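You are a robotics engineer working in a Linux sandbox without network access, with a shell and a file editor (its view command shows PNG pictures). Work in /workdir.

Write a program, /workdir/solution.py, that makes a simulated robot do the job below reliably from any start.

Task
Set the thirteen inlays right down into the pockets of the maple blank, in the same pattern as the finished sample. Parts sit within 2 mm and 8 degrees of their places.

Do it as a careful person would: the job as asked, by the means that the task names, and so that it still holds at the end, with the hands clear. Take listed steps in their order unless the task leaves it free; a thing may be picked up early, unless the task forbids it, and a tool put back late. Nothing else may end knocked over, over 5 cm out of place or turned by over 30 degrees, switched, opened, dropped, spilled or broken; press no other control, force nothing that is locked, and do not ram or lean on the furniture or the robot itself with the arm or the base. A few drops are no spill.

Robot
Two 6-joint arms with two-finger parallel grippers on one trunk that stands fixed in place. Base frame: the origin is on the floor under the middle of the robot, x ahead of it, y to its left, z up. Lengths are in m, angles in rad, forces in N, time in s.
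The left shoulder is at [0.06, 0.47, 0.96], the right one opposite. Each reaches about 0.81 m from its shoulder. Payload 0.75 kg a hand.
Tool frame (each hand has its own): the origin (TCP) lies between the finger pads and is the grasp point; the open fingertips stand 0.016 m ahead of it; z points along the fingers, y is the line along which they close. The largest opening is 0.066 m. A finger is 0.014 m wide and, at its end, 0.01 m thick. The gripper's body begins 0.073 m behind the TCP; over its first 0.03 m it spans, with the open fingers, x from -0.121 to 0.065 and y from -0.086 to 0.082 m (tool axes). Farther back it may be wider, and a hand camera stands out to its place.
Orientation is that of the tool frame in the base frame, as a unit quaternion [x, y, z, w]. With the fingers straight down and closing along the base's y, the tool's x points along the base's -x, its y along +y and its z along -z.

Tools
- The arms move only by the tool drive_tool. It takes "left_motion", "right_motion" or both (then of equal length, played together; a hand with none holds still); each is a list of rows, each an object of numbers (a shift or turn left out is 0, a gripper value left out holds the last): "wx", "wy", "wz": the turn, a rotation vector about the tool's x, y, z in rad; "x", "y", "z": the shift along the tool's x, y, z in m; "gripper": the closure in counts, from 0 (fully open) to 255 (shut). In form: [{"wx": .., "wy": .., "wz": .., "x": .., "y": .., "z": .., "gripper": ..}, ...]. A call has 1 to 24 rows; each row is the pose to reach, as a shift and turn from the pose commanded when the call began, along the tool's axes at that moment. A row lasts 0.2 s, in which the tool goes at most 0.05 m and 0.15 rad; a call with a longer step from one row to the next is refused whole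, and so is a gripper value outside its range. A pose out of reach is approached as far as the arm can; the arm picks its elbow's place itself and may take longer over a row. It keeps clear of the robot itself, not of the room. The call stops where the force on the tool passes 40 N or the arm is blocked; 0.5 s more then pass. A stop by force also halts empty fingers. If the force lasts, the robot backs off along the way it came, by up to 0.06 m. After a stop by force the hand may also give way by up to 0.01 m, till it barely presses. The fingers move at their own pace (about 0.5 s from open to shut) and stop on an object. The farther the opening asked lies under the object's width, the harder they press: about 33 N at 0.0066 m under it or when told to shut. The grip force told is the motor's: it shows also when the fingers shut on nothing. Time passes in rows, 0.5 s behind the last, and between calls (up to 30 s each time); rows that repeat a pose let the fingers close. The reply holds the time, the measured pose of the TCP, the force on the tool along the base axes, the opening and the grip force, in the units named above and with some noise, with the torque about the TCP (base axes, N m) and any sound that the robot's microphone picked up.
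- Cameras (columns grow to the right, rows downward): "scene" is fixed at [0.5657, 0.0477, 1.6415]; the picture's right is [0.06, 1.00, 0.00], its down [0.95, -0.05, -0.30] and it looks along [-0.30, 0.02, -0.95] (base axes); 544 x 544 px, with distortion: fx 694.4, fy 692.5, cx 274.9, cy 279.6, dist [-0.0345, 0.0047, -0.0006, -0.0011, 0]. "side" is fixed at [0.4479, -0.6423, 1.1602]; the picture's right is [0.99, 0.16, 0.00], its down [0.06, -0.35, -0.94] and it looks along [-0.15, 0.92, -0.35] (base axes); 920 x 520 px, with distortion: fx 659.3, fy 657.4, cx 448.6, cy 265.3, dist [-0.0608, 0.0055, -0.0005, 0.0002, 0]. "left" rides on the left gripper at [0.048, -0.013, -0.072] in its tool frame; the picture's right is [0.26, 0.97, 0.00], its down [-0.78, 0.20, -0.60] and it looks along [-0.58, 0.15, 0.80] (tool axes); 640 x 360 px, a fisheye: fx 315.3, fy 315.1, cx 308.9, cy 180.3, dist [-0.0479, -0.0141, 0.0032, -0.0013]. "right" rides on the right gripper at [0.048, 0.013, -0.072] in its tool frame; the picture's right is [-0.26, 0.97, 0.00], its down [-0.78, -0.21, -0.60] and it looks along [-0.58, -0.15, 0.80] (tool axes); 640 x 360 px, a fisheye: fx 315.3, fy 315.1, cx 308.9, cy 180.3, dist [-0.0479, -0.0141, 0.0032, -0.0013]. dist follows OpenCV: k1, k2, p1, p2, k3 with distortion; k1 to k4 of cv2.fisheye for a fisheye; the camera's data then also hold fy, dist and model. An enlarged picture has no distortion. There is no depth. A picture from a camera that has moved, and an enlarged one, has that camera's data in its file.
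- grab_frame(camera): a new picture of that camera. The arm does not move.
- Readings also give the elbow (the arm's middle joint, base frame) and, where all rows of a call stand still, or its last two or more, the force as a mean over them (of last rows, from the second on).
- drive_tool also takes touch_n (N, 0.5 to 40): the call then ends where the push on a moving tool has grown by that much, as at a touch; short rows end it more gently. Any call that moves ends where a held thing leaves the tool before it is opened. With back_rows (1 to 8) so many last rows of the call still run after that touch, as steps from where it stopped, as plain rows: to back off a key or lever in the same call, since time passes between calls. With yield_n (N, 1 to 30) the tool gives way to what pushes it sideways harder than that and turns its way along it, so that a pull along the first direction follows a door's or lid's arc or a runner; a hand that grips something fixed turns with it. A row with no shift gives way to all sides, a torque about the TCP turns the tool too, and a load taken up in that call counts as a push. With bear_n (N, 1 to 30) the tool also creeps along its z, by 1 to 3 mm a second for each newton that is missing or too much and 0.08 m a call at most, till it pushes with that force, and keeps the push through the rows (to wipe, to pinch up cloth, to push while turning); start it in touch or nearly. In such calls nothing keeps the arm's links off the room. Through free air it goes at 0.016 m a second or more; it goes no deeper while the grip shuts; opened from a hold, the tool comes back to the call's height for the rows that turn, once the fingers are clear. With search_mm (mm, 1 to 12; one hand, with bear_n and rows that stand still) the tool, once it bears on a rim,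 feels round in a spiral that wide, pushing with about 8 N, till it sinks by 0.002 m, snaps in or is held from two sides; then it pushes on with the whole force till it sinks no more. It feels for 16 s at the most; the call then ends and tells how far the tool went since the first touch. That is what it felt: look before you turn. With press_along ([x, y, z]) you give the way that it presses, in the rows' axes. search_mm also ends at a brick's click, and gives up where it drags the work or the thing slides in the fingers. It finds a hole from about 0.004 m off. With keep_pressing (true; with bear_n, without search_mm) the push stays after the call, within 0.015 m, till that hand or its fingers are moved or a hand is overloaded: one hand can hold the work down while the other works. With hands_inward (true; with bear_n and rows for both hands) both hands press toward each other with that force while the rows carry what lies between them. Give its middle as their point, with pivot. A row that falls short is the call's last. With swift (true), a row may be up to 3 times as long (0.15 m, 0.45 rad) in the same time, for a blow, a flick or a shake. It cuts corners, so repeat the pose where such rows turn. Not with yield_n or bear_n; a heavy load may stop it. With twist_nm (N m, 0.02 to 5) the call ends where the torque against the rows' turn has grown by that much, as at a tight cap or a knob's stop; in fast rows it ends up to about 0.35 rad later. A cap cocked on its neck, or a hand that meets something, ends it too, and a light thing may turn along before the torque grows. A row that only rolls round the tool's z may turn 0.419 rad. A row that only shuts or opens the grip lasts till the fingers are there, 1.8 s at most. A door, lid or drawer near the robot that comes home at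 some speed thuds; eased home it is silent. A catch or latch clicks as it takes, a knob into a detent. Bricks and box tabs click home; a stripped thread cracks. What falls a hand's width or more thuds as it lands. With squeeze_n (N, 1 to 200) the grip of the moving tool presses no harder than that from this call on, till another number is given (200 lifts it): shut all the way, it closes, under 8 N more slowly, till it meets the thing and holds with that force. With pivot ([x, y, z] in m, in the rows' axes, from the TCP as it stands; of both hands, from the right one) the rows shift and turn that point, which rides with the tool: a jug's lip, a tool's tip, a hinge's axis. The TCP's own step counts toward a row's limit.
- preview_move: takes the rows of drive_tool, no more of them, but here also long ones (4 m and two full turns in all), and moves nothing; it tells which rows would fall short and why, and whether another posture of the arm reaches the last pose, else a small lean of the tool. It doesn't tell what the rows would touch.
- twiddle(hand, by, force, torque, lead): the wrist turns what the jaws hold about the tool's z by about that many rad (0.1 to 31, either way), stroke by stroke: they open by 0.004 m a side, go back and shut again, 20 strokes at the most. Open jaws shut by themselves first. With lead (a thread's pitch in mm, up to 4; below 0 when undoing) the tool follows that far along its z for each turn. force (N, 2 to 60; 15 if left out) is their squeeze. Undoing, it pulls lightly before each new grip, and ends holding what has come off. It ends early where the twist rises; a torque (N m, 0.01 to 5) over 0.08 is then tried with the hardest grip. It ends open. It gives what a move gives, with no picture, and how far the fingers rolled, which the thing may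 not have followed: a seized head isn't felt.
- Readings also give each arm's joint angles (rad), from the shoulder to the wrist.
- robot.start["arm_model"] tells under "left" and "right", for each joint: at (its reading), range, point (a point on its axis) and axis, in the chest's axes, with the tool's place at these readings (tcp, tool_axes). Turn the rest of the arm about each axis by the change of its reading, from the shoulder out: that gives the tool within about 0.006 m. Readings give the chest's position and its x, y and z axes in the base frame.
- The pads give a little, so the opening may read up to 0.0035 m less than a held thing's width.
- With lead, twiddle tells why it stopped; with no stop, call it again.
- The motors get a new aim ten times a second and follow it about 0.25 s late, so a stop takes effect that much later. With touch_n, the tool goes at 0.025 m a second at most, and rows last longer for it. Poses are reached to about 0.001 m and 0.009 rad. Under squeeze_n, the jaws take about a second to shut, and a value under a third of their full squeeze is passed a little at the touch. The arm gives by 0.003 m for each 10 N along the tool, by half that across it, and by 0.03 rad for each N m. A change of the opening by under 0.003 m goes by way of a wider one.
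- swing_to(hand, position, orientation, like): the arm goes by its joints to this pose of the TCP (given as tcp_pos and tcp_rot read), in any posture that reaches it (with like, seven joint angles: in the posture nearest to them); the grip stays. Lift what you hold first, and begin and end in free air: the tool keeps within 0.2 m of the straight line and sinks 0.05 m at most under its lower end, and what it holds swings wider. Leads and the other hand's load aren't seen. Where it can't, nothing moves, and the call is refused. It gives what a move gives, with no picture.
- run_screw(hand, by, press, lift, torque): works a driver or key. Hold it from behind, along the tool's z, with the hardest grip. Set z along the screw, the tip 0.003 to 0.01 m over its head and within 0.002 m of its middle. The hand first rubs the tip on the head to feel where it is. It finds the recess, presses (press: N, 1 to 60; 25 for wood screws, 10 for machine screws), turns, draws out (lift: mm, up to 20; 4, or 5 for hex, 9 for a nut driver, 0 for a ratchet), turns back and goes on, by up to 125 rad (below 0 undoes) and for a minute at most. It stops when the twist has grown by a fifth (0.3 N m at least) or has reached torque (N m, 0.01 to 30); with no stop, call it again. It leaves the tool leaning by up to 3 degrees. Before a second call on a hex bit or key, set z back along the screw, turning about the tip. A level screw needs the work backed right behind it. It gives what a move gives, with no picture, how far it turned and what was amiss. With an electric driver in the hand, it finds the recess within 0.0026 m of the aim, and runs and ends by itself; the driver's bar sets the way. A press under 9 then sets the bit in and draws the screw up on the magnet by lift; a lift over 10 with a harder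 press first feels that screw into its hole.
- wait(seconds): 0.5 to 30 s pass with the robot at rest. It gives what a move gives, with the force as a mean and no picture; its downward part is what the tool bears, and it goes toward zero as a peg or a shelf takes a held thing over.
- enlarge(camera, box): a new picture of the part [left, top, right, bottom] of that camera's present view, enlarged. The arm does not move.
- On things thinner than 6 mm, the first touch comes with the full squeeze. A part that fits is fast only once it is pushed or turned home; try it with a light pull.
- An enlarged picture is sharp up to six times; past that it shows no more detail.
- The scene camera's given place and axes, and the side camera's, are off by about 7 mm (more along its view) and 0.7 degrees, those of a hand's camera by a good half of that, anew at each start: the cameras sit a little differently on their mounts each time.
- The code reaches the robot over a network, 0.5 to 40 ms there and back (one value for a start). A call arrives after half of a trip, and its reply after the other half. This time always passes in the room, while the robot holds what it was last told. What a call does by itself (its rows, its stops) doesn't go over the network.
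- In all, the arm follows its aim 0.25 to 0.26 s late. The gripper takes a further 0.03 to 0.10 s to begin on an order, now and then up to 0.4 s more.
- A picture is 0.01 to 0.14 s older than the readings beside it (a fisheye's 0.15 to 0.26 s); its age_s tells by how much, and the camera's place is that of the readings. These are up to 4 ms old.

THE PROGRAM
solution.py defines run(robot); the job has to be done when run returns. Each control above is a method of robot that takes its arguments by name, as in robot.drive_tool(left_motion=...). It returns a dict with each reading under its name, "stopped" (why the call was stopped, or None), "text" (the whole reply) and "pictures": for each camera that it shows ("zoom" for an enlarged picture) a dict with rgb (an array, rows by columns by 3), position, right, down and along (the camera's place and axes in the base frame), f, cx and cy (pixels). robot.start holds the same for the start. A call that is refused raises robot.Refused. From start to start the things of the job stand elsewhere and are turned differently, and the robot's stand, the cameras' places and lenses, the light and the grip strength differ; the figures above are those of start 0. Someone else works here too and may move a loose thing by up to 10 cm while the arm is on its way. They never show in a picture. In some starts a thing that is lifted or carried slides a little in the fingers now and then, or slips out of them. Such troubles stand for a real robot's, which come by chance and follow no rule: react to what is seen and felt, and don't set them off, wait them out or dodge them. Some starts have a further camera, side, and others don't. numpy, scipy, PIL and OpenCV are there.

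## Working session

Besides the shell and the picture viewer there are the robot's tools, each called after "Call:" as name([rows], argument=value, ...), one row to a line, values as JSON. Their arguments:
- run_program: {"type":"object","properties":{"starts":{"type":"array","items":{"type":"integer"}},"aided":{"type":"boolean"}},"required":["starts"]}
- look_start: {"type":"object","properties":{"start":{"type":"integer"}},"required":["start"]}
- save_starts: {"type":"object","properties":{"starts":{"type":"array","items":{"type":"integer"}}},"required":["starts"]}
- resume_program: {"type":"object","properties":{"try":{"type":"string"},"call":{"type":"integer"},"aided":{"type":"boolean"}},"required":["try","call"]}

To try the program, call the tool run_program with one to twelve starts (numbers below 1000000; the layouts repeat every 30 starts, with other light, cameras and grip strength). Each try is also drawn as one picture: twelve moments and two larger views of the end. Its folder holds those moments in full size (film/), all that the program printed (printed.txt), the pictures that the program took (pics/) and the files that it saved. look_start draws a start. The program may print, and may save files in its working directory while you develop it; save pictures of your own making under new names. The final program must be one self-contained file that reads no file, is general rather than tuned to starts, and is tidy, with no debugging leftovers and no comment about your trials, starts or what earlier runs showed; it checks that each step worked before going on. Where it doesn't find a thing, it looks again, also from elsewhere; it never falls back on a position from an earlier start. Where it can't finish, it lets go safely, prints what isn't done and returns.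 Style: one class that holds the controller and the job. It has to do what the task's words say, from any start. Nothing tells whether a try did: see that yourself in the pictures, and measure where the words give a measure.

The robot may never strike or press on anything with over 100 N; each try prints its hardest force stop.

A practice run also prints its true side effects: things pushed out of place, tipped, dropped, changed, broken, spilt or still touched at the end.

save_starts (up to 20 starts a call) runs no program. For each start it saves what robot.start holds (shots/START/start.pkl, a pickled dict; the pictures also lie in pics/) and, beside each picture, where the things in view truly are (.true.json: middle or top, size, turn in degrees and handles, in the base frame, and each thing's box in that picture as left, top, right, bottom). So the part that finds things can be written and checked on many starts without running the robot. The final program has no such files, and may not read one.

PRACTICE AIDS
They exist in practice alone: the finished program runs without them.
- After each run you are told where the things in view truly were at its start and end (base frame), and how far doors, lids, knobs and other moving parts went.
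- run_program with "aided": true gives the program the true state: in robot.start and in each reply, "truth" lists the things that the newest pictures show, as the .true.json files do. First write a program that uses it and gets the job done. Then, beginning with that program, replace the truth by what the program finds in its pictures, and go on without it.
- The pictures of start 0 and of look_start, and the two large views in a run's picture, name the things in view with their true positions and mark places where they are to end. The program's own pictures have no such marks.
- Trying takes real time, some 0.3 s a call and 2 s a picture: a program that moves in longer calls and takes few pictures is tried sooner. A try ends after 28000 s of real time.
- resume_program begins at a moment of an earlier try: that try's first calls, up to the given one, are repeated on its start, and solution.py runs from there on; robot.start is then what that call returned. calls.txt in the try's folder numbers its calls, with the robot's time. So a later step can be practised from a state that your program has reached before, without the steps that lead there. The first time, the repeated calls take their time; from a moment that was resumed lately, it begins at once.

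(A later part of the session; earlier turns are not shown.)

View /workdir/start0/pics/000_side.png

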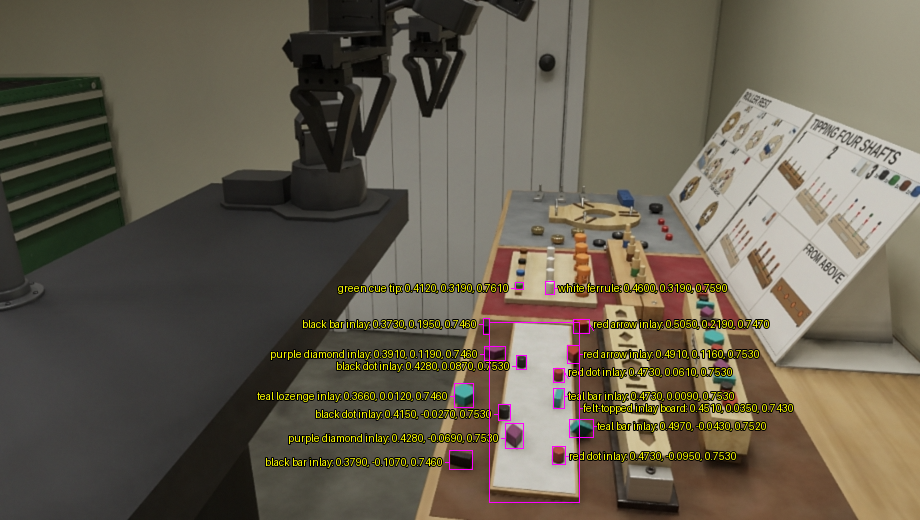

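```bash
cd /workdir && wc -l src/*.py && cat src/a_geom.py src/b_things.py src/d_arm.py src/e_plan.py
```

```text
  195 src/a_geom.py
   26 src/b_things.py
  365 src/c_vision.py
  101 src/d_arm.py
  119 src/e_plan.py
  834 src/m_job.py
 1640 total
"""Sets thirteen inlays into the pockets of the maple blank, in the pattern of the sample.

Lengths are in metres and angles in radians; a pose is a 4 x 4 matrix. The hand frame is the tool
frame moved forward to the fingertips. The blank's frame lies in the middle of its top face, with y
along the row of pockets. An inlay's frame lies in its middle, with the axes it has when it is set.
"""
import itertools
from types import SimpleNamespace as Record

import cv2
import numpy as np
from scipy import ndimage
from scipy.spatial.transform import Rotation

cv2.setNumThreads(1)

MM = 0.001
DEG = np.pi / 180
UP = np.array([0.0, 0.0, 1.0])


# ---------------------------------------------------------------- poses

def unit(v):
    v = np.asarray(v, float)
    return v / np.maximum(np.linalg.norm(v, axis=-1, keepdims=True), 1e-12)


def pose(rotation=np.eye(3), place=(0, 0, 0)):
    out = np.eye(4)
    out[:3, :3], out[:3, 3] = rotation, place
    return out


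def shift(*place):
    return pose(place=np.hstack(place))


def turn(vector):
    return pose(cv2.Rodrigues(np.asarray(vector, float))[0])


def about(axis, angle):
    return turn(np.eye(3)['xyz'.index(axis)] * angle)


def inverse(a):
    return pose(a[:3, :3].T, -a[:3, :3].T @ a[:3, 3])


def carry(a, points):
    return np.asarray(points) @ a[:3, :3].T + a[:3, 3]


def twist(a):
    """The shift and the rotation vector of a pose, as six numbers."""
    return np.r_[a[:3, 3], Rotation.from_matrix(a[:3, :3]).as_rotvec()]


def untwist(six):
    return shift(six[:3]) @ turn(six[3:])


def gap(a, b):
    """Shift and turn, along the base axes, that take pose a to pose b."""
    return np.r_[b[:3, 3] - a[:3, 3], Rotation.from_matrix(b[:3, :3] @ a[:3, :3].T).as_rotvec()]


def moved(a, six):
    """Pose a, shifted and turned about its own origin along the base axes."""
    return pose(turn(six[3:])[:3, :3] @ a[:3, :3], a[:3, 3] + six[:3])


def scatter(shift_sd, turn_sd):
    """The variance of a pose that is known this well."""
    return np.diag(np.r_[np.ones(3) * shift_sd, np.ones(3) * turn_sd] ** 2)


def spread(shift_sd, turn_sd):
    """The information on a pose that is known this well."""
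    return np.linalg.inv(scatter(shift_sd, turn_sd))


# ---------------------------------------------------------------- solids

def ring(radius, count=36):
    angles = np.arange(count) * 2 * np.pi / count
    return radius * np.c_[np.cos(angles), np.sin(angles)]


def side_normals(outline):
    along = unit(np.roll(outline, -1, 0) - outline)
    return np.c_[along[:, 1], -along[:, 0]]


def grown(outline, by):
    """A convex, counter-clockwise outline with each side moved outward."""
    after = side_normals(outline)
    before = np.roll(after, 1, 0)
    return outline + by * (before + after) / (1 + (before * after).sum(1))[:, None]


def beads(a, b, step):
    count = max(1, int(np.linalg.norm(b - a) / step))
    return a + (b - a) * ((np.arange(count) + 0.5) / count)[:, None]


def frustum(low, high, radius=0.0, step=0.7 * MM):
    """A convex solid between two matching polygons, its edges rounded, with points along its edges."""
    count, corners = len(low), np.vstack([low, high])
    after = np.roll(np.arange(count), -1)
    anchors = np.vstack([low, low[:1], high[:1]])
    normals = unit(np.vstack([np.cross(low[after] - low, high - low),
                              np.cross(low[1] - low[0], low[2] - low[1]),
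                              np.cross(high[1] - high[0], high[2] - high[1])]))
    normals *= np.sign(((anchors - corners.mean(0)) * normals).sum(1))[:, None]
    rows = []
    for i, k in enumerate(after):
        for a, b, faces in ((low[i], low[k], (i, count)), (high[i], high[k], (i, count + 1)),
                            (low[k], high[k], (i, k))):
            rows += [np.r_[point, unit(b - a), normals[faces[0]], normals[faces[1]]] for point in beads(a, b, step)]
    points, tangents, first, second = np.split(np.array(rows), 4, axis=1)
    return Record(corners=corners, normals=normals, levels=(anchors * normals).sum(1) + radius, radius=radius,
                  points=points, tangents=tangents, first=first, second=second)


def prism(outline, bottom, top, radius=0.0, step=0.7 * MM):
    core = grown(outline, -radius)
    ones = np.ones(len(core))
    return frustum(np.c_[core, ones * (bottom + radius)], np.c_[core, ones * (top - radius)], radius, step)


def rectangle(half_x, half_y):
    return np.array([[half_x, -half_y], [half_x, half_y], [-half_x, half_y], [-half_x, -half_y]])


def clearance(solid, at, points):
    """How far each point lies outside the solid (below zero: inside)."""
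    return (carry(inverse(at), points) @ solid.normals.T - solid.levels).max(-1)


def hidden(points, eye, bodies, margin=0.0):
    """Which points one of the bodies, pairs of a solid and its pose, hides from the eye."""
    out = np.zeros(len(points), bool)
    for solid, at in bodies:
        back = inverse(at)
        start = carry(back, eye) @ solid.normals.T - solid.levels - margin
        rate = carry(back, points) @ solid.normals.T - solid.levels - margin - start
        crossing = -start / np.where(np.abs(rate) < 1e-12, 1e-12, rate)
        enters = np.where(rate < 0, crossing, 0).max(1)
        leaves = np.where(rate >= 0, crossing, 1).min(1)
        out |= np.maximum(enters, 0) < np.minimum(leaves, 1)
    return out


def visible_edges(solid, eye, creases=True):
    """The edges that an eye, given in the solid's frame, sees: its outline and, less sharply, its creases."""
    view = unit(eye - solid.points)
    first, second = (solid.first * view).sum(1), (solid.second * view).sum(1)
    rim = first * second < 0
    sharp = (solid.first * solid.second).sum(1) < 0.9
    keep = rim | (creases & sharp & (first > 0.1) & (second > 0.1))
    middle = unit(solid.first + solid.second)
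    across = unit(np.cross(solid.tangents, view))
    across *= np.sign((across * middle).sum(1))[:, None]
    outward = np.where(rim[:, None], across, middle)
    return Record(points=(solid.points + outward * solid.radius)[keep], tangents=solid.tangents[keep],
                  outward=across[keep], brighter=np.zeros(keep.sum()), rim=rim[keep],
                  blur=np.where(rim, 0.05 * MM, 0.3 * MM)[keep])


def some(edges, keep):
    return Record(**{name: value[keep] for name, value in vars(edges).items()})


def placed(edges, at):
    turned = {name: getattr(edges, name) @ at[:3, :3].T for name in ('tangents', 'outward')}
    return Record(**{**vars(edges), **turned, 'points': carry(at, edges.points)})


def joined(parts):
    return Record(**{name: np.concatenate([getattr(part, name) for part in parts]) for name in vars(parts[0])})


def flat_edges(outline, brighter, blur, step=0.7 * MM):
    """The edges of an outline in the plane z = 0; brighter is 1 where the outside is the brighter side."""
    rows = [np.r_[point, 0, unit(b - a), 0, normal, 0]
            for a, b, normal in zip(outline, np.roll(outline, -1, 0), side_normals(outline))
            for point in beads(a, b, step)]
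    points, tangents, outward = np.split(np.array(rows), 3, axis=1)
    ones = np.ones(len(points))
    return Record(points=points, tangents=tangents, outward=outward, brighter=ones * brighter, rim=ones > 0,
                  blur=ones * blur)


# ---------------------------------------------------------------- the things of the job

TABLE, BOARD_HEIGHT, BLANK_HEIGHT, SAMPLE_HEIGHT = 0.740, 0.747, 0.788, 0.808
THICKNESS = 13 * MM
OUTLINES = {
    'dot': ring(6 * MM),
    'bar': rectangle(11 * MM, 4 * MM),
    'diamond': np.array([[9, 0], [0, 14], [-9, 0], [0, -14]]) * MM,
    'lozenge': np.array([[11, -7], [11, 7], [0, 16], [-11, 7], [-11, -7], [0, -16]]) * MM,
    'arrow': np.array([[7, -13], [7, 3], [0, 13], [-7, 3], [-7, -13]]) * MM,
}
SOLIDS = {shape: prism(outline, -THICKNESS / 2, THICKNESS / 2, 0.4 * MM) if shape == 'dot' else
          prism(grown(outline, -0.1 * MM), -THICKNESS / 2, THICKNESS / 2, 0.85 * MM) for shape, outline in OUTLINES.items()}
HALF_ROW = [('dot', 29), ('bar', 46), ('diamond', 71), ('bar', 96), ('dot', 113), ('arrow', 139)]
POCKETS = ([(shape, shift(0, -y * MM, 0) @ about('z', np.pi)) for shape, y in HALF_ROW[::-1]]
           + [('lozenge', pose())] + [(shape, shift(0, y * MM, 0)) for shape, y in HALF_ROW])
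POCKET_PLAY = 0.3 * MM
POCKET_DEPTH = 5 * MM
BLANK_TOP = rectangle(19 * MM, 165 * MM)
POCKET_EDGES = [placed(flat_edges(grown(OUTLINES[shape], POCKET_PLAY), 1, 0.03 * MM), at) for shape, at in POCKETS]
BLANK_EDGES = flat_edges(BLANK_TOP, 0, 0.1 * MM, 2 * MM)
BLANK_EDGES.rim[:] = False
SEATS = [at @ shift(0, 0, THICKNESS / 2 - POCKET_DEPTH) for _, at in POCKETS]
BOARD_OUTLINE = rectangle(41 * MM, 180 * MM)


# ---------------------------------------------------------------- the arms

SIDES = ('left', 'right')
SHOULDERS = {'left': np.array([0.06, 0.47, 0.96]), 'right': np.array([0.06, -0.47, 0.96])}
JOINT_SIGNS = {'left': np.array([-1, 1, 1, -1, 1, -1]), 'right': np.ones(6)}
UPPER_ARM, FOREARM, HAND = np.array([0.06, 0, 0.3]), 0.3, np.array([0.0038, 0, 0.216])
TCP = shift(-0.0038, 0, -0.016)
LINKS = [('z', np.zeros(3)), ('y', UPPER_ARM), ('y', UP * FOREARM), ('z', np.zeros(3)), ('y', np.zeros(3)),
         ('z', HAND)]
SAG = np.array([0, 22, -8, 0, 15, 0]) / 1000            # where the joints rest, relative to their command
STICTION = np.array([4.2, 12, 7, 2.2, 2.5, 5.2]) / 1000  # how far they trail it while they move
WIDEST = 66 * MM


def chain(side, joints):
    """The hand's pose, and the shift and turn of the hand for a radian of each joint."""
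    at, axes, points = shift(SHOULDERS[side]), [], []
    for (axis, link), angle in zip(LINKS, joints):
        axes.append(at[:3, 'xyz'.index(axis)])
        points.append(at[:3, 3])
        at = at @ about(axis, angle) @ shift(link)
    return at, np.c_[np.cross(axes, at[:3, 3] - np.array(points)), axes].T


def hand_at(side, joints):
    return chain(side, joints)[0]


def joints_for(side, hands):
    """The joint angles, elbow up, for hand poses; an elbow angle near 0.2 means that the pose is out of reach."""
    wrist = hands[..., :3, 3] - hands[..., :3, :3] @ HAND - SHOULDERS[side]
    upper, kink = np.linalg.norm(UPPER_ARM), np.arctan2(UPPER_ARM[0], UPPER_ARM[2])
    bend = np.arccos(np.clip(((wrist ** 2).sum(-1) - upper ** 2 - FOREARM ** 2) / (2 * upper * FOREARM), -1, 1))
    waist = np.arctan2(wrist[..., 1], wrist[..., 0])
    shoulder = (np.arctan2(np.hypot(wrist[..., 0], wrist[..., 1]), wrist[..., 2]) - kink
                - np.arctan2(FOREARM * np.sin(bend), upper + FOREARM * np.cos(bend)))
    elbow = bend + kink
    forearm = Rotation.from_euler('ZY', np.stack([waist, shoulder + elbow], -1)).as_matrix()
    rest = np.swapaxes(forearm, -1, -2) @ hands[..., :3, :3]
    return np.stack([waist, shoulder, elbow, np.arctan2(rest[..., 1, 2], rest[..., 0, 2]),
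                     np.arccos(np.clip(rest[..., 2, 2], -1, 1)), np.arctan2(rest[..., 2, 1], -rest[..., 2, 0])], -1)


def strain(joints):
    """How near postures come to the joints' limits or to a straight elbow or wrist; infinite if too near."""
    hard = np.array([[-1.9, -1.2, 0.48, -2.8, 0.3, -2.85], [1.9, 1.19, 2.8, 2.8, 2.05, 2.85]])
    soft = np.array([[-1.6, -0.9, 0.92, -2.2, 0.55, -2.3], [1.6, 1.05, 2.5, 2.2, 1.8, 2.3]])
    shares = np.maximum((joints[..., None, :] - soft) / (hard - soft), 0).max(-2)
    return np.where(shares.max(-1) < 1, 1.2 * (shares ** 2).sum(-1), np.inf)


def joints_to(side, joints, place):
    """The posture with the same wrist angles that brings the fingertips nearest to a place, above all in height."""
    joints = np.array(joints)
    for _ in range(8):
        at, rates = chain(side, joints)
        miss = place - at[:3, 3]
        step = np.linalg.solve(rates[:3, :3].T @ rates[:3, :3] + 1e-3 * np.eye(3), rates[:3, :3].T @ miss)
        joints[:3] += np.clip(step, -0.3, 0.3)
        joints[2] = max(joints[2], 0.45)
        if np.abs(miss).max() < 0.3 * MM:
            break
    at, rates = chain(side, joints)
    joints[1] += (place[2] - at[2, 3]) / rates[2, 1]
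    return joints


def between(a, b, share):
    return moved(a, gap(a, b) * share)


def leaning(place, heading, lean):
    """A hand pose whose fingers point down and lean toward the heading, with the camera on the side behind."""
    return shift(place) @ about('z', heading) @ about('y', np.pi - lean)


def wedge(sign):
    low, high = rectangle(5 * MM, 0.83 * MM) + [0, 0.83 * MM], rectangle(23 * MM, 12 * MM) + [0, 16.6 * MM]
    return frustum(np.c_[low * [1, sign], np.zeros(4)], np.c_[high * [1, sign], np.full(4, -54 * MM)], step=3 * MM)


FINGERS = {sign: wedge(sign) for sign in (-1, 1)}
FINGER_RIM = np.array([[10.8, 15.0, -30], [5, 1.65, 0], [5, 0, 0], [-5, 0, 0], [-20.2, 3.9, -45]]) * MM
CAMERA_MOUNTS = {'left': untwist([0.0446, -0.0127, -0.088, -0.5438, -0.4184, 1.2642]),
                 'right': untwist([0.0446, 0.0127, -0.088, -0.4483, -0.5823, 1.7592])}


def fingers(hand, opening):
    return [(solid, hand @ shift(0, sign * opening / 2, 0)) for sign, solid in FINGERS.items()]


def finger_edges(opening):
    """The outline of the open fingertips, as the hand's camera sees it."""
    rows = []
    for sign in (-1, 1):
        rim = (FINGER_RIM + [0, opening / 2, 0]) * [1, sign, 1]
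        for a, b, outward in zip(rim, rim[1:], ([1, 0, 0], [1, 0, 0], [0, -sign, 0], [0, -sign, 0])):
            rows += [np.r_[point, unit(b - a), outward] for point in beads(a, b, 0.4 * MM)]
    points, tangents, outward = np.split(np.array(rows), 3, axis=1)
    ones = np.ones(len(points))
    return Record(points=points, tangents=tangents, outward=outward, brighter=ones, rim=ones > 0, blur=ones * 0.05 * MM)
# ---------------------------------------------------------------- room for the hand

MAP_CORNER, MAP_SIZE, MAP_MARGINS = np.array([0.0, -0.7]), (1000, 1400), (1, 3, 6)
BODY_BOXES = [((-34, 34), (-88, 88), (-135, -87)), ((-127, -30), (-28, 28), (-175, -100)),
              ((30, 63), (-28, 28), (-125, -80)), ((-42, 42), (-42, 42), (-260, -135))]
BODY_CORNERS = np.array([corner for box in BODY_BOXES for corner in itertools.product(*box)]) * MM
BODY_POINTS = np.array([(x, y, z) for xs, ys, zs in BODY_BOXES for z in zs
                        for x in np.linspace(*xs, 6) for y in np.linspace(*ys, 2 + (ys[1] - ys[0]) // 14)]) * MM


def finger_points(opening):
    """Points on both fingers, the tips taken a little longer than they are."""
    return np.array([(across * min(5 + 0.34 * back, 28), sign * (opening / MM / 2 + out), 1 - back)
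                     for back in (0, 2, 4, 6, 9, 12, 16, 20, 26, 33, 42, 54, 70, 87)
                     for out in (0.085 * back, min(1.4 + 0.45 * back, 30))
                     for across in (-1, -0.5, 0, 0.5, 1) for sign in (-1, 1)]) * MM


def height_maps(things):
    """Maps of how high things, each given by its corners, stand on the table: one for each margin round them."""
    maps = np.full((len(MAP_MARGINS), *MAP_SIZE), TABLE, np.float32)
    for corners in sorted(things, key=lambda corners: corners[:, 2].max()):
        hull = cv2.convexHull(np.round((corners[:, :2] - MAP_CORNER) / MM)[:, ::-1].astype(np.int32))
        for heights, margin in zip(maps, MAP_MARGINS):
            cv2.fillConvexPoly(heights, hull, corners[:, 2].max())
            cv2.polylines(heights, [hull], True, corners[:, 2].max(), 2 * margin - 1)
    return maps


def intrusion(maps, hands, points):
    """How deep, at most, the points of a hand lie in each map, for each of the hand's poses."""
    places = points @ np.swapaxes(hands[:, :3, :3], 1, 2) + hands[:, None, :3, 3]
    cells = np.clip(np.round((places[..., :2] - MAP_CORNER) / MM).astype(int), 0, np.array(MAP_SIZE) - 1)
    return (maps[:, cells[..., 0], cells[..., 1]] - places[..., 2]).max(-1)


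def crowding(maps, hands, width, opening):
    """A cost for how closely the hand, open or shut on that width, comes to things; infinite if it strikes them."""
    points = np.vstack([BODY_POINTS, finger_points(opening), finger_points(width)[:120]])
    tight, near, wide = np.maximum(intrusion(maps, hands, points), 0) / MM
    return np.where(tight < 2.5, 1.5 * tight + 0.3 * np.minimum(near, 4) + 0.1 * np.minimum(wide, 4), np.inf)


def box(outline, at, top):
    return np.c_[carry(at, np.c_[outline, np.zeros(len(outline))])[:, :2], np.full(len(outline), top)]


# ---------------------------------------------------------------- grasps

# The ways to pinch each shape from the side: the hand's heading in degrees, and a cost for pinching corners.
PINCHES = {'dot': [(0, 0)],
           'bar': [(0, 0), (90, 0.3), (66, 3), (-66, 3)],
           'diamond': [(57.3, 0), (-57.3, 0), (0, 4), (90, 3)],
           'lozenge': [(90, 0), (39.3, 0.2), (-39.3, 0.2), (0, 4)],
           'arrow': [(90, 0), (-90, 0), (0, 1.2), (180, 1.2)]}
SPINS = {shape: np.array([about('z', 2 * np.pi * k / count) for k in range(count)])
         for shape, count in (('dot', 24), ('bar', 2), ('diamond', 2), ('lozenge', 2), ('arrow', 1))}
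SYMMETRIES = {shape: np.concatenate([spins, spins @ about('y', np.pi)]) for shape, spins in SPINS.items()}
TOPPLING = {shape: np.arctan2((outline * side_normals(outline)).sum(1).min(), THICKNESS / 2)
            for shape, outline in OUTLINES.items()}


def grasps_for(shape):
    """Poses of the hand in the inlay's frame; the first kind leaves the part free that goes into the pocket."""
    rows, middle = [], shift(0, -3 * MM * (shape == 'arrow'), 0)
    for heading, cost in PINCHES[shape]:
        frame = (middle if abs(heading) == 90 else pose()) @ about('z', heading * DEG)
        width = np.ptp(OUTLINES[shape] @ frame[:2, 1]).round(4)
        for lean in np.arange(-90, 91, 6) * DEG:
            if abs(lean) < 62 * DEG:
                tip = np.array([5 * np.sin(lean), 0, 5 * abs(np.sin(lean)) - 0.5]) * MM
                rows.append((frame @ leaning(tip, 0, lean), width, cost))
            rows += [(frame @ leaning([0, 0, 0], 0, lean) @ shift(0, 0, ahead), width, cost + extra)
                     for ahead, extra in ((1 * MM, 0.1), (-1.5 * MM, 0.5)) if abs(lean) > 28 * DEG]
    rows += [(middle @ about('z', way) @ about('x', np.pi / 2), THICKNESS, 0.5)
             for way in np.arange(1 if shape == 'dot' else 24) * 15 * DEG]
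    return Record(**dict(zip(('hands', 'widths', 'costs'), map(np.array, zip(*rows)))))


GRASPS = {shape: grasps_for(shape) for shape in OUTLINES}


def lowest(shape, poses):
    """The height of an inlay's lowest point."""
    solid = SOLIDS[shape]
    return (poses[..., 2, :3] @ solid.corners.T).min(-1) + poses[..., 2, 3] - solid.radius


def laid(shape, at, floor):
    """An inlay's pose, raised or lowered so that it touches a floor of this height."""
    return shift(0, 0, floor - lowest(shape, at)) @ at


def slant(hands):
    """The angle between the fingers and straight down."""
    return np.arccos(np.clip(-hands[..., 2, 2], -1, 1))


def tipped(shape, poses, axes, angle):
    """An inlay's poses, each turned about its axis, with the lowest point kept at its height."""
    out = poses.copy()
    out[..., :3, :3] = Rotation.from_rotvec(axes * angle).as_matrix() @ poses[..., :3, :3]
    out[..., 2, 3] += lowest(shape, poses) - lowest(shape, out)
    return out


def backed_off(hand, distance):
    """A hand pose moved back along the way by which the fingers come over a thing: upward, along their pads."""
    return shift(distance * unit(UP - hand[:3, 1] * hand[2, 1])) @ hand


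def unlike(shape, a, b):
    """The angle between two attitudes of an inlay, its symmetries aside."""
    traces = np.trace((inverse(a) @ b @ SYMMETRIES[shape])[:, :3, :3], axis1=1, axis2=2)
    return np.arccos(np.clip((traces.max() - 1) / 2, -1, 1))


def apart(one, other):
    return np.linalg.norm(one.pose[:3, 3] - other.pose[:3, 3])
```

```bash
cd /workdir && cat src/c_vision.py
```

```text
# ---------------------------------------------------------------- pictures

def developed(rgb, f, centre, at):
    """A pinhole picture with its colours in Lab and their gradients."""
    lab = cv2.GaussianBlur(cv2.cvtColor(rgb.astype(np.float32) / 255, cv2.COLOR_RGB2Lab), (0, 0), 0.8)
    return Record(rgb=rgb, lab=lab, f=f, centre=centre, at=at, bodies=[], free=rgb.any(-1),
                  slope_x=cv2.Sobel(lab, -1, 1, 0, scale=0.125), slope_y=cv2.Sobel(lab, -1, 0, 1, scale=0.125))


def camera_pose(shot):
    return pose(Rotation.from_matrix(np.c_[shot['right'], shot['down'], shot['along']]).as_matrix(), shot['position'])


def as_picture(shot):
    return developed(shot['rgb'], shot['f'], np.array([shot['cx'], shot['cy']]) - 0.5, camera_pose(shot))


def stitched(shots):
    """One picture from several enlargements of the same view."""
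    f = min(shot['f'] for shot in shots)
    corners = np.array([(np.array([(0, 0), shot['rgb'].shape[1::-1]]) - [shot['cx'], shot['cy']]) * f / shot['f']
                        for shot in shots])
    origin = corners[:, 0].min(0)
    size = np.ceil(corners[:, 1].max(0) - origin).astype(int)
    rgb = np.zeros((size[1], size[0], 3), np.uint8)
    for shot, corner in zip(shots, corners[:, 0]):
        scale = f / shot['f']
        warp = np.c_[np.eye(2) * scale, corner - origin + (scale - 1) / 2]
        cv2.warpAffine(shot['rgb'], warp, size.tolist(), rgb, borderMode=cv2.BORDER_TRANSPARENT)
    return developed(rgb, f, -origin - 0.5, camera_pose(shots[0]))


def coarser(picture, f):
    scale = min(1.0, f / picture.f)
    rgb = cv2.resize(picture.rgb, None, fx=scale, fy=scale, interpolation=cv2.INTER_AREA)
    return developed(rgb, picture.f * scale, (picture.centre + 0.5) * scale - 0.5, picture.at)


def project(picture, seen):
    """Pixels of points that are given in the camera's frame."""
    return picture.f * seen[..., :2] / np.maximum(seen[..., 2:], 1e-4) + picture.centre


def pixels(picture, points):
    return project(picture, carry(inverse(picture.at), points))


def on_plane(picture, pixel, height):
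    ray = np.concatenate([(pixel - picture.centre) / picture.f, np.ones_like(pixel[..., :1])], -1)
    ray = ray @ picture.at[:3, :3].T
    return picture.at[:3, 3] + ray * (height - picture.at[2, 3]) / ray[..., 2:]


def inside(picture, pixel, border=3):
    return ((pixel > border) & (pixel < np.array(picture.rgb.shape[1::-1]) - 1 - border)).all(-1)


def sample(image, pixel):
    grid = np.clip(pixel, -1e4, 1e4).astype(np.float32).reshape(len(pixel), -1, 2)
    values = cv2.remap(image, grid, None, cv2.INTER_LINEAR, borderMode=cv2.BORDER_REPLICATE)
    return values.reshape(pixel.shape[:-1] + image.shape[2:])


def pixel_steps(picture, seen, directions):
    return picture.f * (directions[:, :2] - seen[:, :2] * directions[:, 2:] / seen[:, 2:]) / seen[:, 2:]


def edge_normals(picture, edges):
    """Unit normals in the picture, pointing outward, of edges given in the camera's frame."""
    along = unit(pixel_steps(picture, edges.points, edges.tangents))
    normals = np.c_[along[:, 1], -along[:, 0]]
    outward = (normals * pixel_steps(picture, edges.points, edges.outward)).sum(1)
    return normals * np.where(outward < 0, -1, 1)[:, None]


def edge_strength(picture, pixel, normals, brighter):
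    """How clearly, from 0 to 1, and how steeply the colour changes along the normals at these pixels."""
    dx, dy = sample(picture.slope_x, pixel), sample(picture.slope_y, pixel)
    nx, ny = normals[:, None, :1], normals[:, None, 1:]
    across, along = dx * nx + dy * ny, dx * ny - dy * nx
    steep = np.linalg.norm(across, axis=-1) * (across[..., 0] * brighter[:, None] >= 0)
    net = np.maximum(steep - np.linalg.norm(along, axis=-1), 0) ** 2
    return net / (net + 1.0), steep


def fit_pose(picture, guess, edges_for, prior, reaches, centre=None):
    """Fits a model's edges to a picture, starting from its guessed pose in the camera's frame.

    edges_for(pose) gives the visible edges in the model's frame. prior is the information on the pose round
    centre (or the guess), in the model's frame. Each of reaches is one round's search width. The result holds the
    pose, the information that the picture gave, and the share of the edge points that lie on an edge.
    """
    centre = guess if centre is None else centre
    fit = Record(at=guess, information=np.zeros((6, 6)), support=0.0, count=0, evidence=0.0)
    for reach in reaches:
        edges = edges_for(fit.at)
        edges = some(edges, inside(picture, project(picture, carry(fit.at, edges.points))))
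        if len(edges.points) < 8:
            return Record(at=guess, information=np.zeros((6, 6)), support=0.0, count=0, evidence=0.0)
        seen = placed(edges, fit.at)
        start, normals = project(picture, seen.points), edge_normals(picture, seen)
        scale = picture.f / seen.points[:, 2]
        width = int(np.clip(reach * np.median(scale), 4, 70))
        offsets = np.arange(-width - 1, width + 2.0)
        places = start[:, None] + offsets[:, None] * normals[:, None]
        clear, steep = edge_strength(picture, places, normals, edges.brighter)
        before, here, after = steep[:, :-2], steep[:, 1:-1], steep[:, 2:]
        peaks = clear[:, 1:-1] * ((here > before) & (here >= after))
        best = np.argsort(-peaks * here, axis=1)[:, :5]
        found = offsets[1:-1] + np.clip(0.5 * (after - before) / np.maximum(2 * here - before - after, 1e-6), -1, 1)
        found, peaks = np.take_along_axis(found, best, 1), np.take_along_axis(peaks, best, 1)
        noise = np.hypot(0.6, edges.blur * scale)
        lengths = np.linalg.norm(np.cross(seen.tangents, unit(seen.points)), axis=1)
        for slack in width * np.array([0.5, 0.35, 0.25, 0.17, 0.12, 0.08, 0.05]):
            points = carry(fit.at, edges.points)
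            misses = found - ((project(picture, points) - start) * normals).sum(1)[:, None]
            sd = np.hypot(noise, slack)
            shares = peaks * np.exp(-0.5 * (misses / (1.5 * sd[:, None])) ** 2)
            total = shares.sum(1)
            miss = (shares * misses).sum(1) / (total + 1e-12)
            weight = lengths * total / (total + 0.25) / sd ** 2 / 4
            pull = np.c_[normals, -(normals * points[:, :2]).sum(1) / points[:, 2]] * picture.f / points[:, 2:]
            pull = pull @ fit.at[:3, :3]
            rows = np.c_[pull, np.cross(edges.points, pull)]
            fit.information = rows.T @ (rows * weight[:, None])
            away = twist(inverse(centre) @ fit.at)
            fit.at = fit.at @ untwist(np.linalg.solve(fit.information + prior, rows.T @ (weight * miss) - prior @ away))
        fit.edges, fit.hits = edges, (peaks * np.exp(-0.5 * (misses / (2 * noise[:, None])) ** 2)).max(1)
        fit.misses = miss / scale
        fit.count = lengths[edges.rim].sum()
        fit.support = (fit.hits * lengths)[edges.rim].sum() / max(fit.count, 1)
        fit.evidence = ((fit.hits - np.where(edges.rim, 0.45, 0.3)) * lengths).sum()
    return fit


def slide(picture, guesses, edges_for, reach, grain=0.4 * MM):
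    """The best of the guessed poses, in the camera's frame, each moved by up to reach across the view."""
    depth = max(guesses[0][2, 3], 0.05)
    coarse = coarser(picture, depth / grain)
    steps = np.arange(-np.ceil(reach * coarse.f / depth), reach * coarse.f / depth + 1)
    offsets = np.stack(np.meshgrid(steps, steps), -1).reshape(-1, 2)
    best_score, best = 0.0, guesses[0]
    for guess in guesses:
        edges = placed(edges_for(guess), guess)
        edges = some(edges, inside(coarse, project(coarse, edges.points), 0))
        edges = some(edges, slice(None, None, 1 + len(edges.points) // 120))
        if len(edges.points) < 8:
            continue
        clear, _ = edge_strength(coarse, project(coarse, edges.points)[:, None] + offsets,
                                 edge_normals(coarse, edges), edges.brighter)
        scores = clear.mean(0) * (1 - 0.1 * (offsets ** 2).sum(1) / steps[0] ** 2)
        if scores.max() > best_score:
            best_score, best = scores.max(), shift(offsets[scores.argmax()] * depth / coarse.f, 0) @ guess
    return best


def plan_view(picture, image, frame, half, step):
    """The image as it would look straight down on the plane z = 0 of frame; rows run along x, columns along y."""
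    x, y = (np.arange(-h, h + step / 2, step) for h in half)
    seen = inverse(picture.at) @ frame
    lens = np.array([[picture.f, 0, picture.centre[0]], [0, picture.f, picture.centre[1]], [0, 0, 1]])
    warp = lens @ seen[:3, [0, 1, 3]] @ np.array([[0, step, x[0]], [step, 0, y[0]], [0, 0, 1]])
    return cv2.warpPerspective(image, warp, (len(y), len(x)), flags=cv2.INTER_LINEAR | cv2.WARP_INVERSE_MAP)


def blank_template(step):
    """Bright wood with dark pockets, as weights that sum to nothing."""
    fine = 0.25 * MM
    half = np.ceil(BLANK_TOP.max(0) / step) * step - 2 * step
    size = np.round((2 * half + step) / step).astype(int)
    image = np.ones(size * int(round(step / fine)), np.float32)
    for shape, at in POCKETS:
        outline = OUTLINES[shape] @ at[:2, :2].T + at[:2, 3]
        cv2.fillPoly(image, [np.round((outline + half + step / 2) / fine)[:, ::-1].astype(np.int32)], 0)
    image = cv2.resize(image, size[::-1].tolist(), interpolation=cv2.INTER_AREA)
    return image - image.mean()


def contrast(picture, size):
    """How much brighter each pixel is than its surroundings, clipped."""
    light = picture.lab[..., 0]
    out = np.clip((cv2.GaussianBlur(light, (0, 0), size / 8) - cv2.GaussianBlur(light, (0, 0), size)) / 12, -1, 1)
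    return out * picture.free


def match_row(picture, image, frame, search, turns, step=2 * MM, template=blank_template(2 * MM)):
    """The best match for the row of pockets in the plane of frame, within search of it and for these turns."""
    half = (np.array(template.shape) - 1) / 2 * step + np.round(np.array(search) / step) * step
    image, matches = image.astype(np.float32), []
    for turned in (frame @ about('z', angle) for angle in turns):
        scores = cv2.matchTemplate(plan_view(picture, image, turned, half, step), template, cv2.TM_CCORR)
        best = np.array(np.unravel_index(scores.argmax(), scores.shape)) - (np.array(scores.shape) - 1) / 2
        matches.append((scores.max() / np.abs(template).sum(), turned @ shift(best * step, 0)))
    return max(matches, key=lambda match: match[0])


def block(picture, bodies):
    """Notes bodies, pairs of a solid and its pose, that stand in the way of the view."""
    mask = picture.free.astype(np.uint8)
    for solid, at in bodies:
        hull = cv2.convexHull(np.clip(pixels(picture, carry(at, solid.corners)), -1e4, 1e4).astype(np.int32))
        cv2.fillConvexPoly(mask, hull, 0)
        cv2.polylines(mask, [hull], True, 0, 1 + int(picture.f * 0.015))
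    picture.bodies, picture.free = picture.bodies + bodies, mask > 0


# ---------------------------------------------------------------- telling inlays in a picture

COLOURS = ('red', 'black', 'teal', 'purple')


def paint(picture, colour, dark=0.72):
    """From 0 to 1, how much each pixel has the colour; black is grey and darker than that share of white."""
    red, green, blue = cv2.split(np.log(cv2.GaussianBlur(picture.rgb.astype(np.float32), (0, 0), 1.0) + 10))
    warm, cool = red - green, blue - green
    if colour == 'red':
        margin = np.minimum(np.minimum(warm - 0.25, cool + 0.36 * warm), 0.08 + 0.1 * warm - cool)
    elif colour == 'teal':
        margin = np.minimum(-0.18 - warm, 0.25 - np.abs(cool))
    elif colour == 'purple':
        margin = np.minimum(warm - 0.08, cool - 0.25 * warm - 0.02)
    else:
        white = np.percentile(green[::8, ::8], 97)
        margin = np.minimum(0.17 - np.hypot(warm - 0.01, cool + 0.02), 0.5 * (white + np.log(dark) - green))
    return np.clip(0.5 + margin / 0.08, 0, 1).astype(np.float32)


def blobs(mask, grain):
    """The outlines of the patches in a mask that are at least grain pixels thick and touch no border."""
    disc = cv2.getStructuringElement(cv2.MORPH_ELLIPSE, (int(grain) | 1,) * 2)
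    mask = cv2.morphologyEx(mask.astype(np.uint8), cv2.MORPH_CLOSE, np.ones((1 | int(grain / 3),) * 2, np.uint8))
    outlines, tree = cv2.findContours(cv2.morphologyEx(mask, cv2.MORPH_OPEN, disc), cv2.RETR_CCOMP,
                                      cv2.CHAIN_APPROX_SIMPLE)
    return [outline[:, 0].astype(np.float32) for outline, links in zip(outlines, tree[0] if outlines else ())
            if links[3] < 0 and outline.min() > 0 and (outline.max(0) < np.array(mask.shape[::-1]) - 1).all()]


def upper_corners(solid, turns):
    """Which corners belong to a face that looks upward; only those faces show their own colour."""
    on_face = solid.corners @ solid.normals.T > solid.levels - solid.radius - 1e-6
    upward = turns[..., 2, :] @ solid.normals.T
    return (upward >= np.minimum(0.55, upward.max(-1, keepdims=True))) @ on_face.T


def attitudes(shape):
    """The turns in which an inlay may lie: on one of its faces, or leaning on something."""
    solid, is_round = SOLIDS[shape], shape == 'dot'
    faces = [-UP] + [np.r_[normal, 0] for normal in side_normals(OUTLINES[shape])[:1 if is_round else None]]
    leans = [[np.sin(tilt) * np.cos(way), np.sin(tilt) * np.sin(way), -np.cos(tilt)]
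             for tilt in np.arange(15, 80, 12) * DEG
             for way in np.linspace(0, 2 * np.pi, 1 if is_round else int(24 * np.sin(tilt)), endpoint=False)]
    downs = np.array(faces + leans)
    tips = Rotation.from_rotvec(unit(np.cross(downs, -UP)) * np.arccos(-downs[:, 2:])).as_matrix()
    spins = Rotation.from_rotvec(np.arange(36)[:, None] * UP * np.pi / 18).as_matrix()
    turns = (spins @ tips[:, None]).reshape(-1, 3, 3)
    return Record(turns=turns, resting=np.repeat(np.arange(len(downs)) < len(faces), len(spins)),
                  corners=np.einsum('kij,cj->cki', turns, solid.corners), upper=upper_corners(solid, turns).T)


ATTITUDES = {shape: attitudes(shape) for shape in OUTLINES}
AROUND = unit([way for way in itertools.product((-1, 0, 1), repeat=3) if any(way)])


def guesses_for(picture, outline, place, shape):
    """Poses near place in which the inlay, or its upper faces, would have about this outline in the picture."""
    seen, ways, lying = carry(inverse(picture.at), place), ring(1, 20), ATTITUDES[shape]
    directions = ways @ pixel_steps(picture, np.tile(seen, (3, 1)), picture.at[:3, :3]).T
    lengths = np.linalg.norm(directions, axis=1)
    reaches = (((outline - project(picture, seen)) @ ways.T).max(0) + 0.5) / lengths - 0.4 * MM
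    directions /= lengths[:, None]
    extents, guesses = lying.corners @ directions.T, []
    for extent in (extents.max(0), np.where(lying.upper[..., None], extents, -1).max(0)):
        shifts = (reaches - extent) @ np.linalg.pinv(directions, 1e-3).T
        misses = reaches - extent - shifts @ directions.T
        costs = np.sqrt(misses.var(1) + 0.4 * misses.mean(1) ** 2)
        for resting in (True, False):
            among, kept = np.flatnonzero(lying.resting == resting), []
            for k in among[np.argsort(costs[among])[:60]]:
                form = (lying.corners[:, k] @ AROUND.T).max(0)
                if len(kept) < 3 and all(np.abs(form - other).max() > 2 * MM for other in kept):
                    kept.append(form)
                    guesses.append(Record(shape=shape, at=pose(lying.turns[k], place + shifts[k]), resting=resting,
                                          cost=costs[k] + 0.15 * MM * (not resting)))
    return guesses


def in_frame(matrix, rotation):
    """The information or variance of a pose, turned from the outer axes into the axes of that pose."""
    both = np.kron(np.eye(2), rotation)
    return both.T @ matrix @ both


def fit_inlay(picture, shape, guess, prior, tint, reach=0.0, bottom=-np.inf):
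    """Fits an inlay whose pose in the base frame is known to within reach, by its edges above the height bottom."""
    solid, camera, bodies = SOLIDS[shape], picture.at, picture.bodies

    def edges_for(at):
        edges = visible_edges(solid, inverse(at)[:3, 3])
        points = carry(camera @ at, edges.points)
        return some(edges, ~hidden(points, camera[:3, 3], bodies) & (points[:, 2] > bottom))

    centre = inverse(camera) @ guess
    start = slide(picture, [centre], edges_for, reach) if reach else centre
    fit = fit_pose(picture, start, edges_for, prior, [2 * MM, 1 * MM, 0.5 * MM], centre)
    fit.pose, fit.coloured, fit.merit = camera @ fit.at, 0.0, -np.inf
    if fit.count:
        upper = carry(fit.pose, solid.corners[upper_corners(solid, fit.pose[:3, :3])])
        upper = np.vstack([upper.mean(0) + share * (upper - upper.mean(0)) for share in (0.25, 0.5, 0.75)])
        upper = upper[~hidden(upper, camera[:3, 3], bodies)]
        beside = carry(fit.pose, (fit.edges.points + 1.2 * MM * fit.edges.outward)[fit.edges.rim])
        fit.coloured = sample(tint, pixels(picture, upper)).mean() if len(upper) else 0.5
        fit.merit = fit.evidence + fit.count * 0.5 * (fit.coloured - 1 - sample(tint, pixels(picture, beside)).mean())
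    return fit


def along_view(picture, at):
    """The variance of a fitted pose along the line of sight, where only its apparent size tells."""
    ray = np.r_[unit(carry(inverse(at), picture.at[:3, 3])), 0, 0, 0]
    return np.outer(ray, ray) * (2.5 * MM) ** 2


def refit_inlay(picture, inlay, guess, variance, reach, bottom=-np.inf):
    """Fits an inlay again and weighs the fit against the guess; the variances are in the inlay's frame."""
    prior = np.linalg.inv(variance + 4 * along_view(picture, guess))
    fit = fit_inlay(picture, inlay.shape, guess, prior, paint(picture, inlay.colour, 0.85), reach, bottom)
    noise = (np.linalg.inv(fit.information + spread(0.05, 0.5)) + along_view(picture, fit.pose)
             + scatter(0.15 * MM, 1 * DEG))
    gain = variance @ np.linalg.inv(variance + noise)
    fit.pose, fit.variance = guess @ untwist(gain @ twist(inverse(guess) @ fit.pose)), variance - gain @ variance
    return fit


def find_inlays(picture, kinds, ground):
    """The inlays of these kinds, pairs of colour and shape, that a picture shows.

    ground(pixel) tells where the middle of an inlay seen at that pixel would be, or None for places to pass over,
    and whether it is even there, with nothing to lean on.
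    """
    middle = on_plane(picture, np.array(picture.rgb.shape[1::-1]) / 2, TABLE)
    scale, found = picture.f / carry(inverse(picture.at), middle)[2], []
    for colour in sorted({colour for colour, _ in kinds}):
        for dark in (0.33, 0.5, 0.72, 0.85) if colour == 'black' else (0,):
            tint = paint(picture, colour, dark)
            for outline in blobs((tint > 0.5) & picture.free, 3 * MM * scale):
                place, even = ground((outline.min(0) + outline.max(0)) / 2)
                if place is None:
                    continue
                size = np.sqrt(cv2.contourArea(outline)) * carry(inverse(picture.at), place)[2] / picture.f
                guesses = [guess for kind, shape in kinds if kind == colour and 6.5 * MM < size < 40 * MM
                           for guess in guesses_for(picture, outline, place, shape)]
                guesses.sort(key=lambda guess: guess.cost + 0.5 * MM * (even and not guess.resting))
                for guess in guesses[:12]:
                    if guess.cost < min(2 * guesses[0].cost + 0.6 * MM, 2 * MM):
                        tilt = 0.3 * DEG if guess.resting else 10 * DEG
                        prior = spread([20 * MM, 20 * MM, 3 * MM], [tilt, tilt, 10 * DEG])
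                        fit = fit_inlay(picture, guess.shape, guess.at, in_frame(prior, guess.at[:3, :3]), tint)
                        fit.merit += (0.3 if even else 0.06) * fit.count * guess.resting
                        if fit.support > 0.5 and fit.coloured > 0.5:
                            found.append(Record(**vars(fit), colour=colour, shape=guess.shape, resting=guess.resting))
    best = []
    for inlay in sorted(found, key=lambda inlay: -inlay.merit):
        spot = pixels(picture, inlay.pose[:3, 3])
        if all(np.linalg.norm(spot - pixels(picture, other.pose[:3, 3])) > 10 * MM * scale for other in best):
            best.append(inlay)
    return best
```

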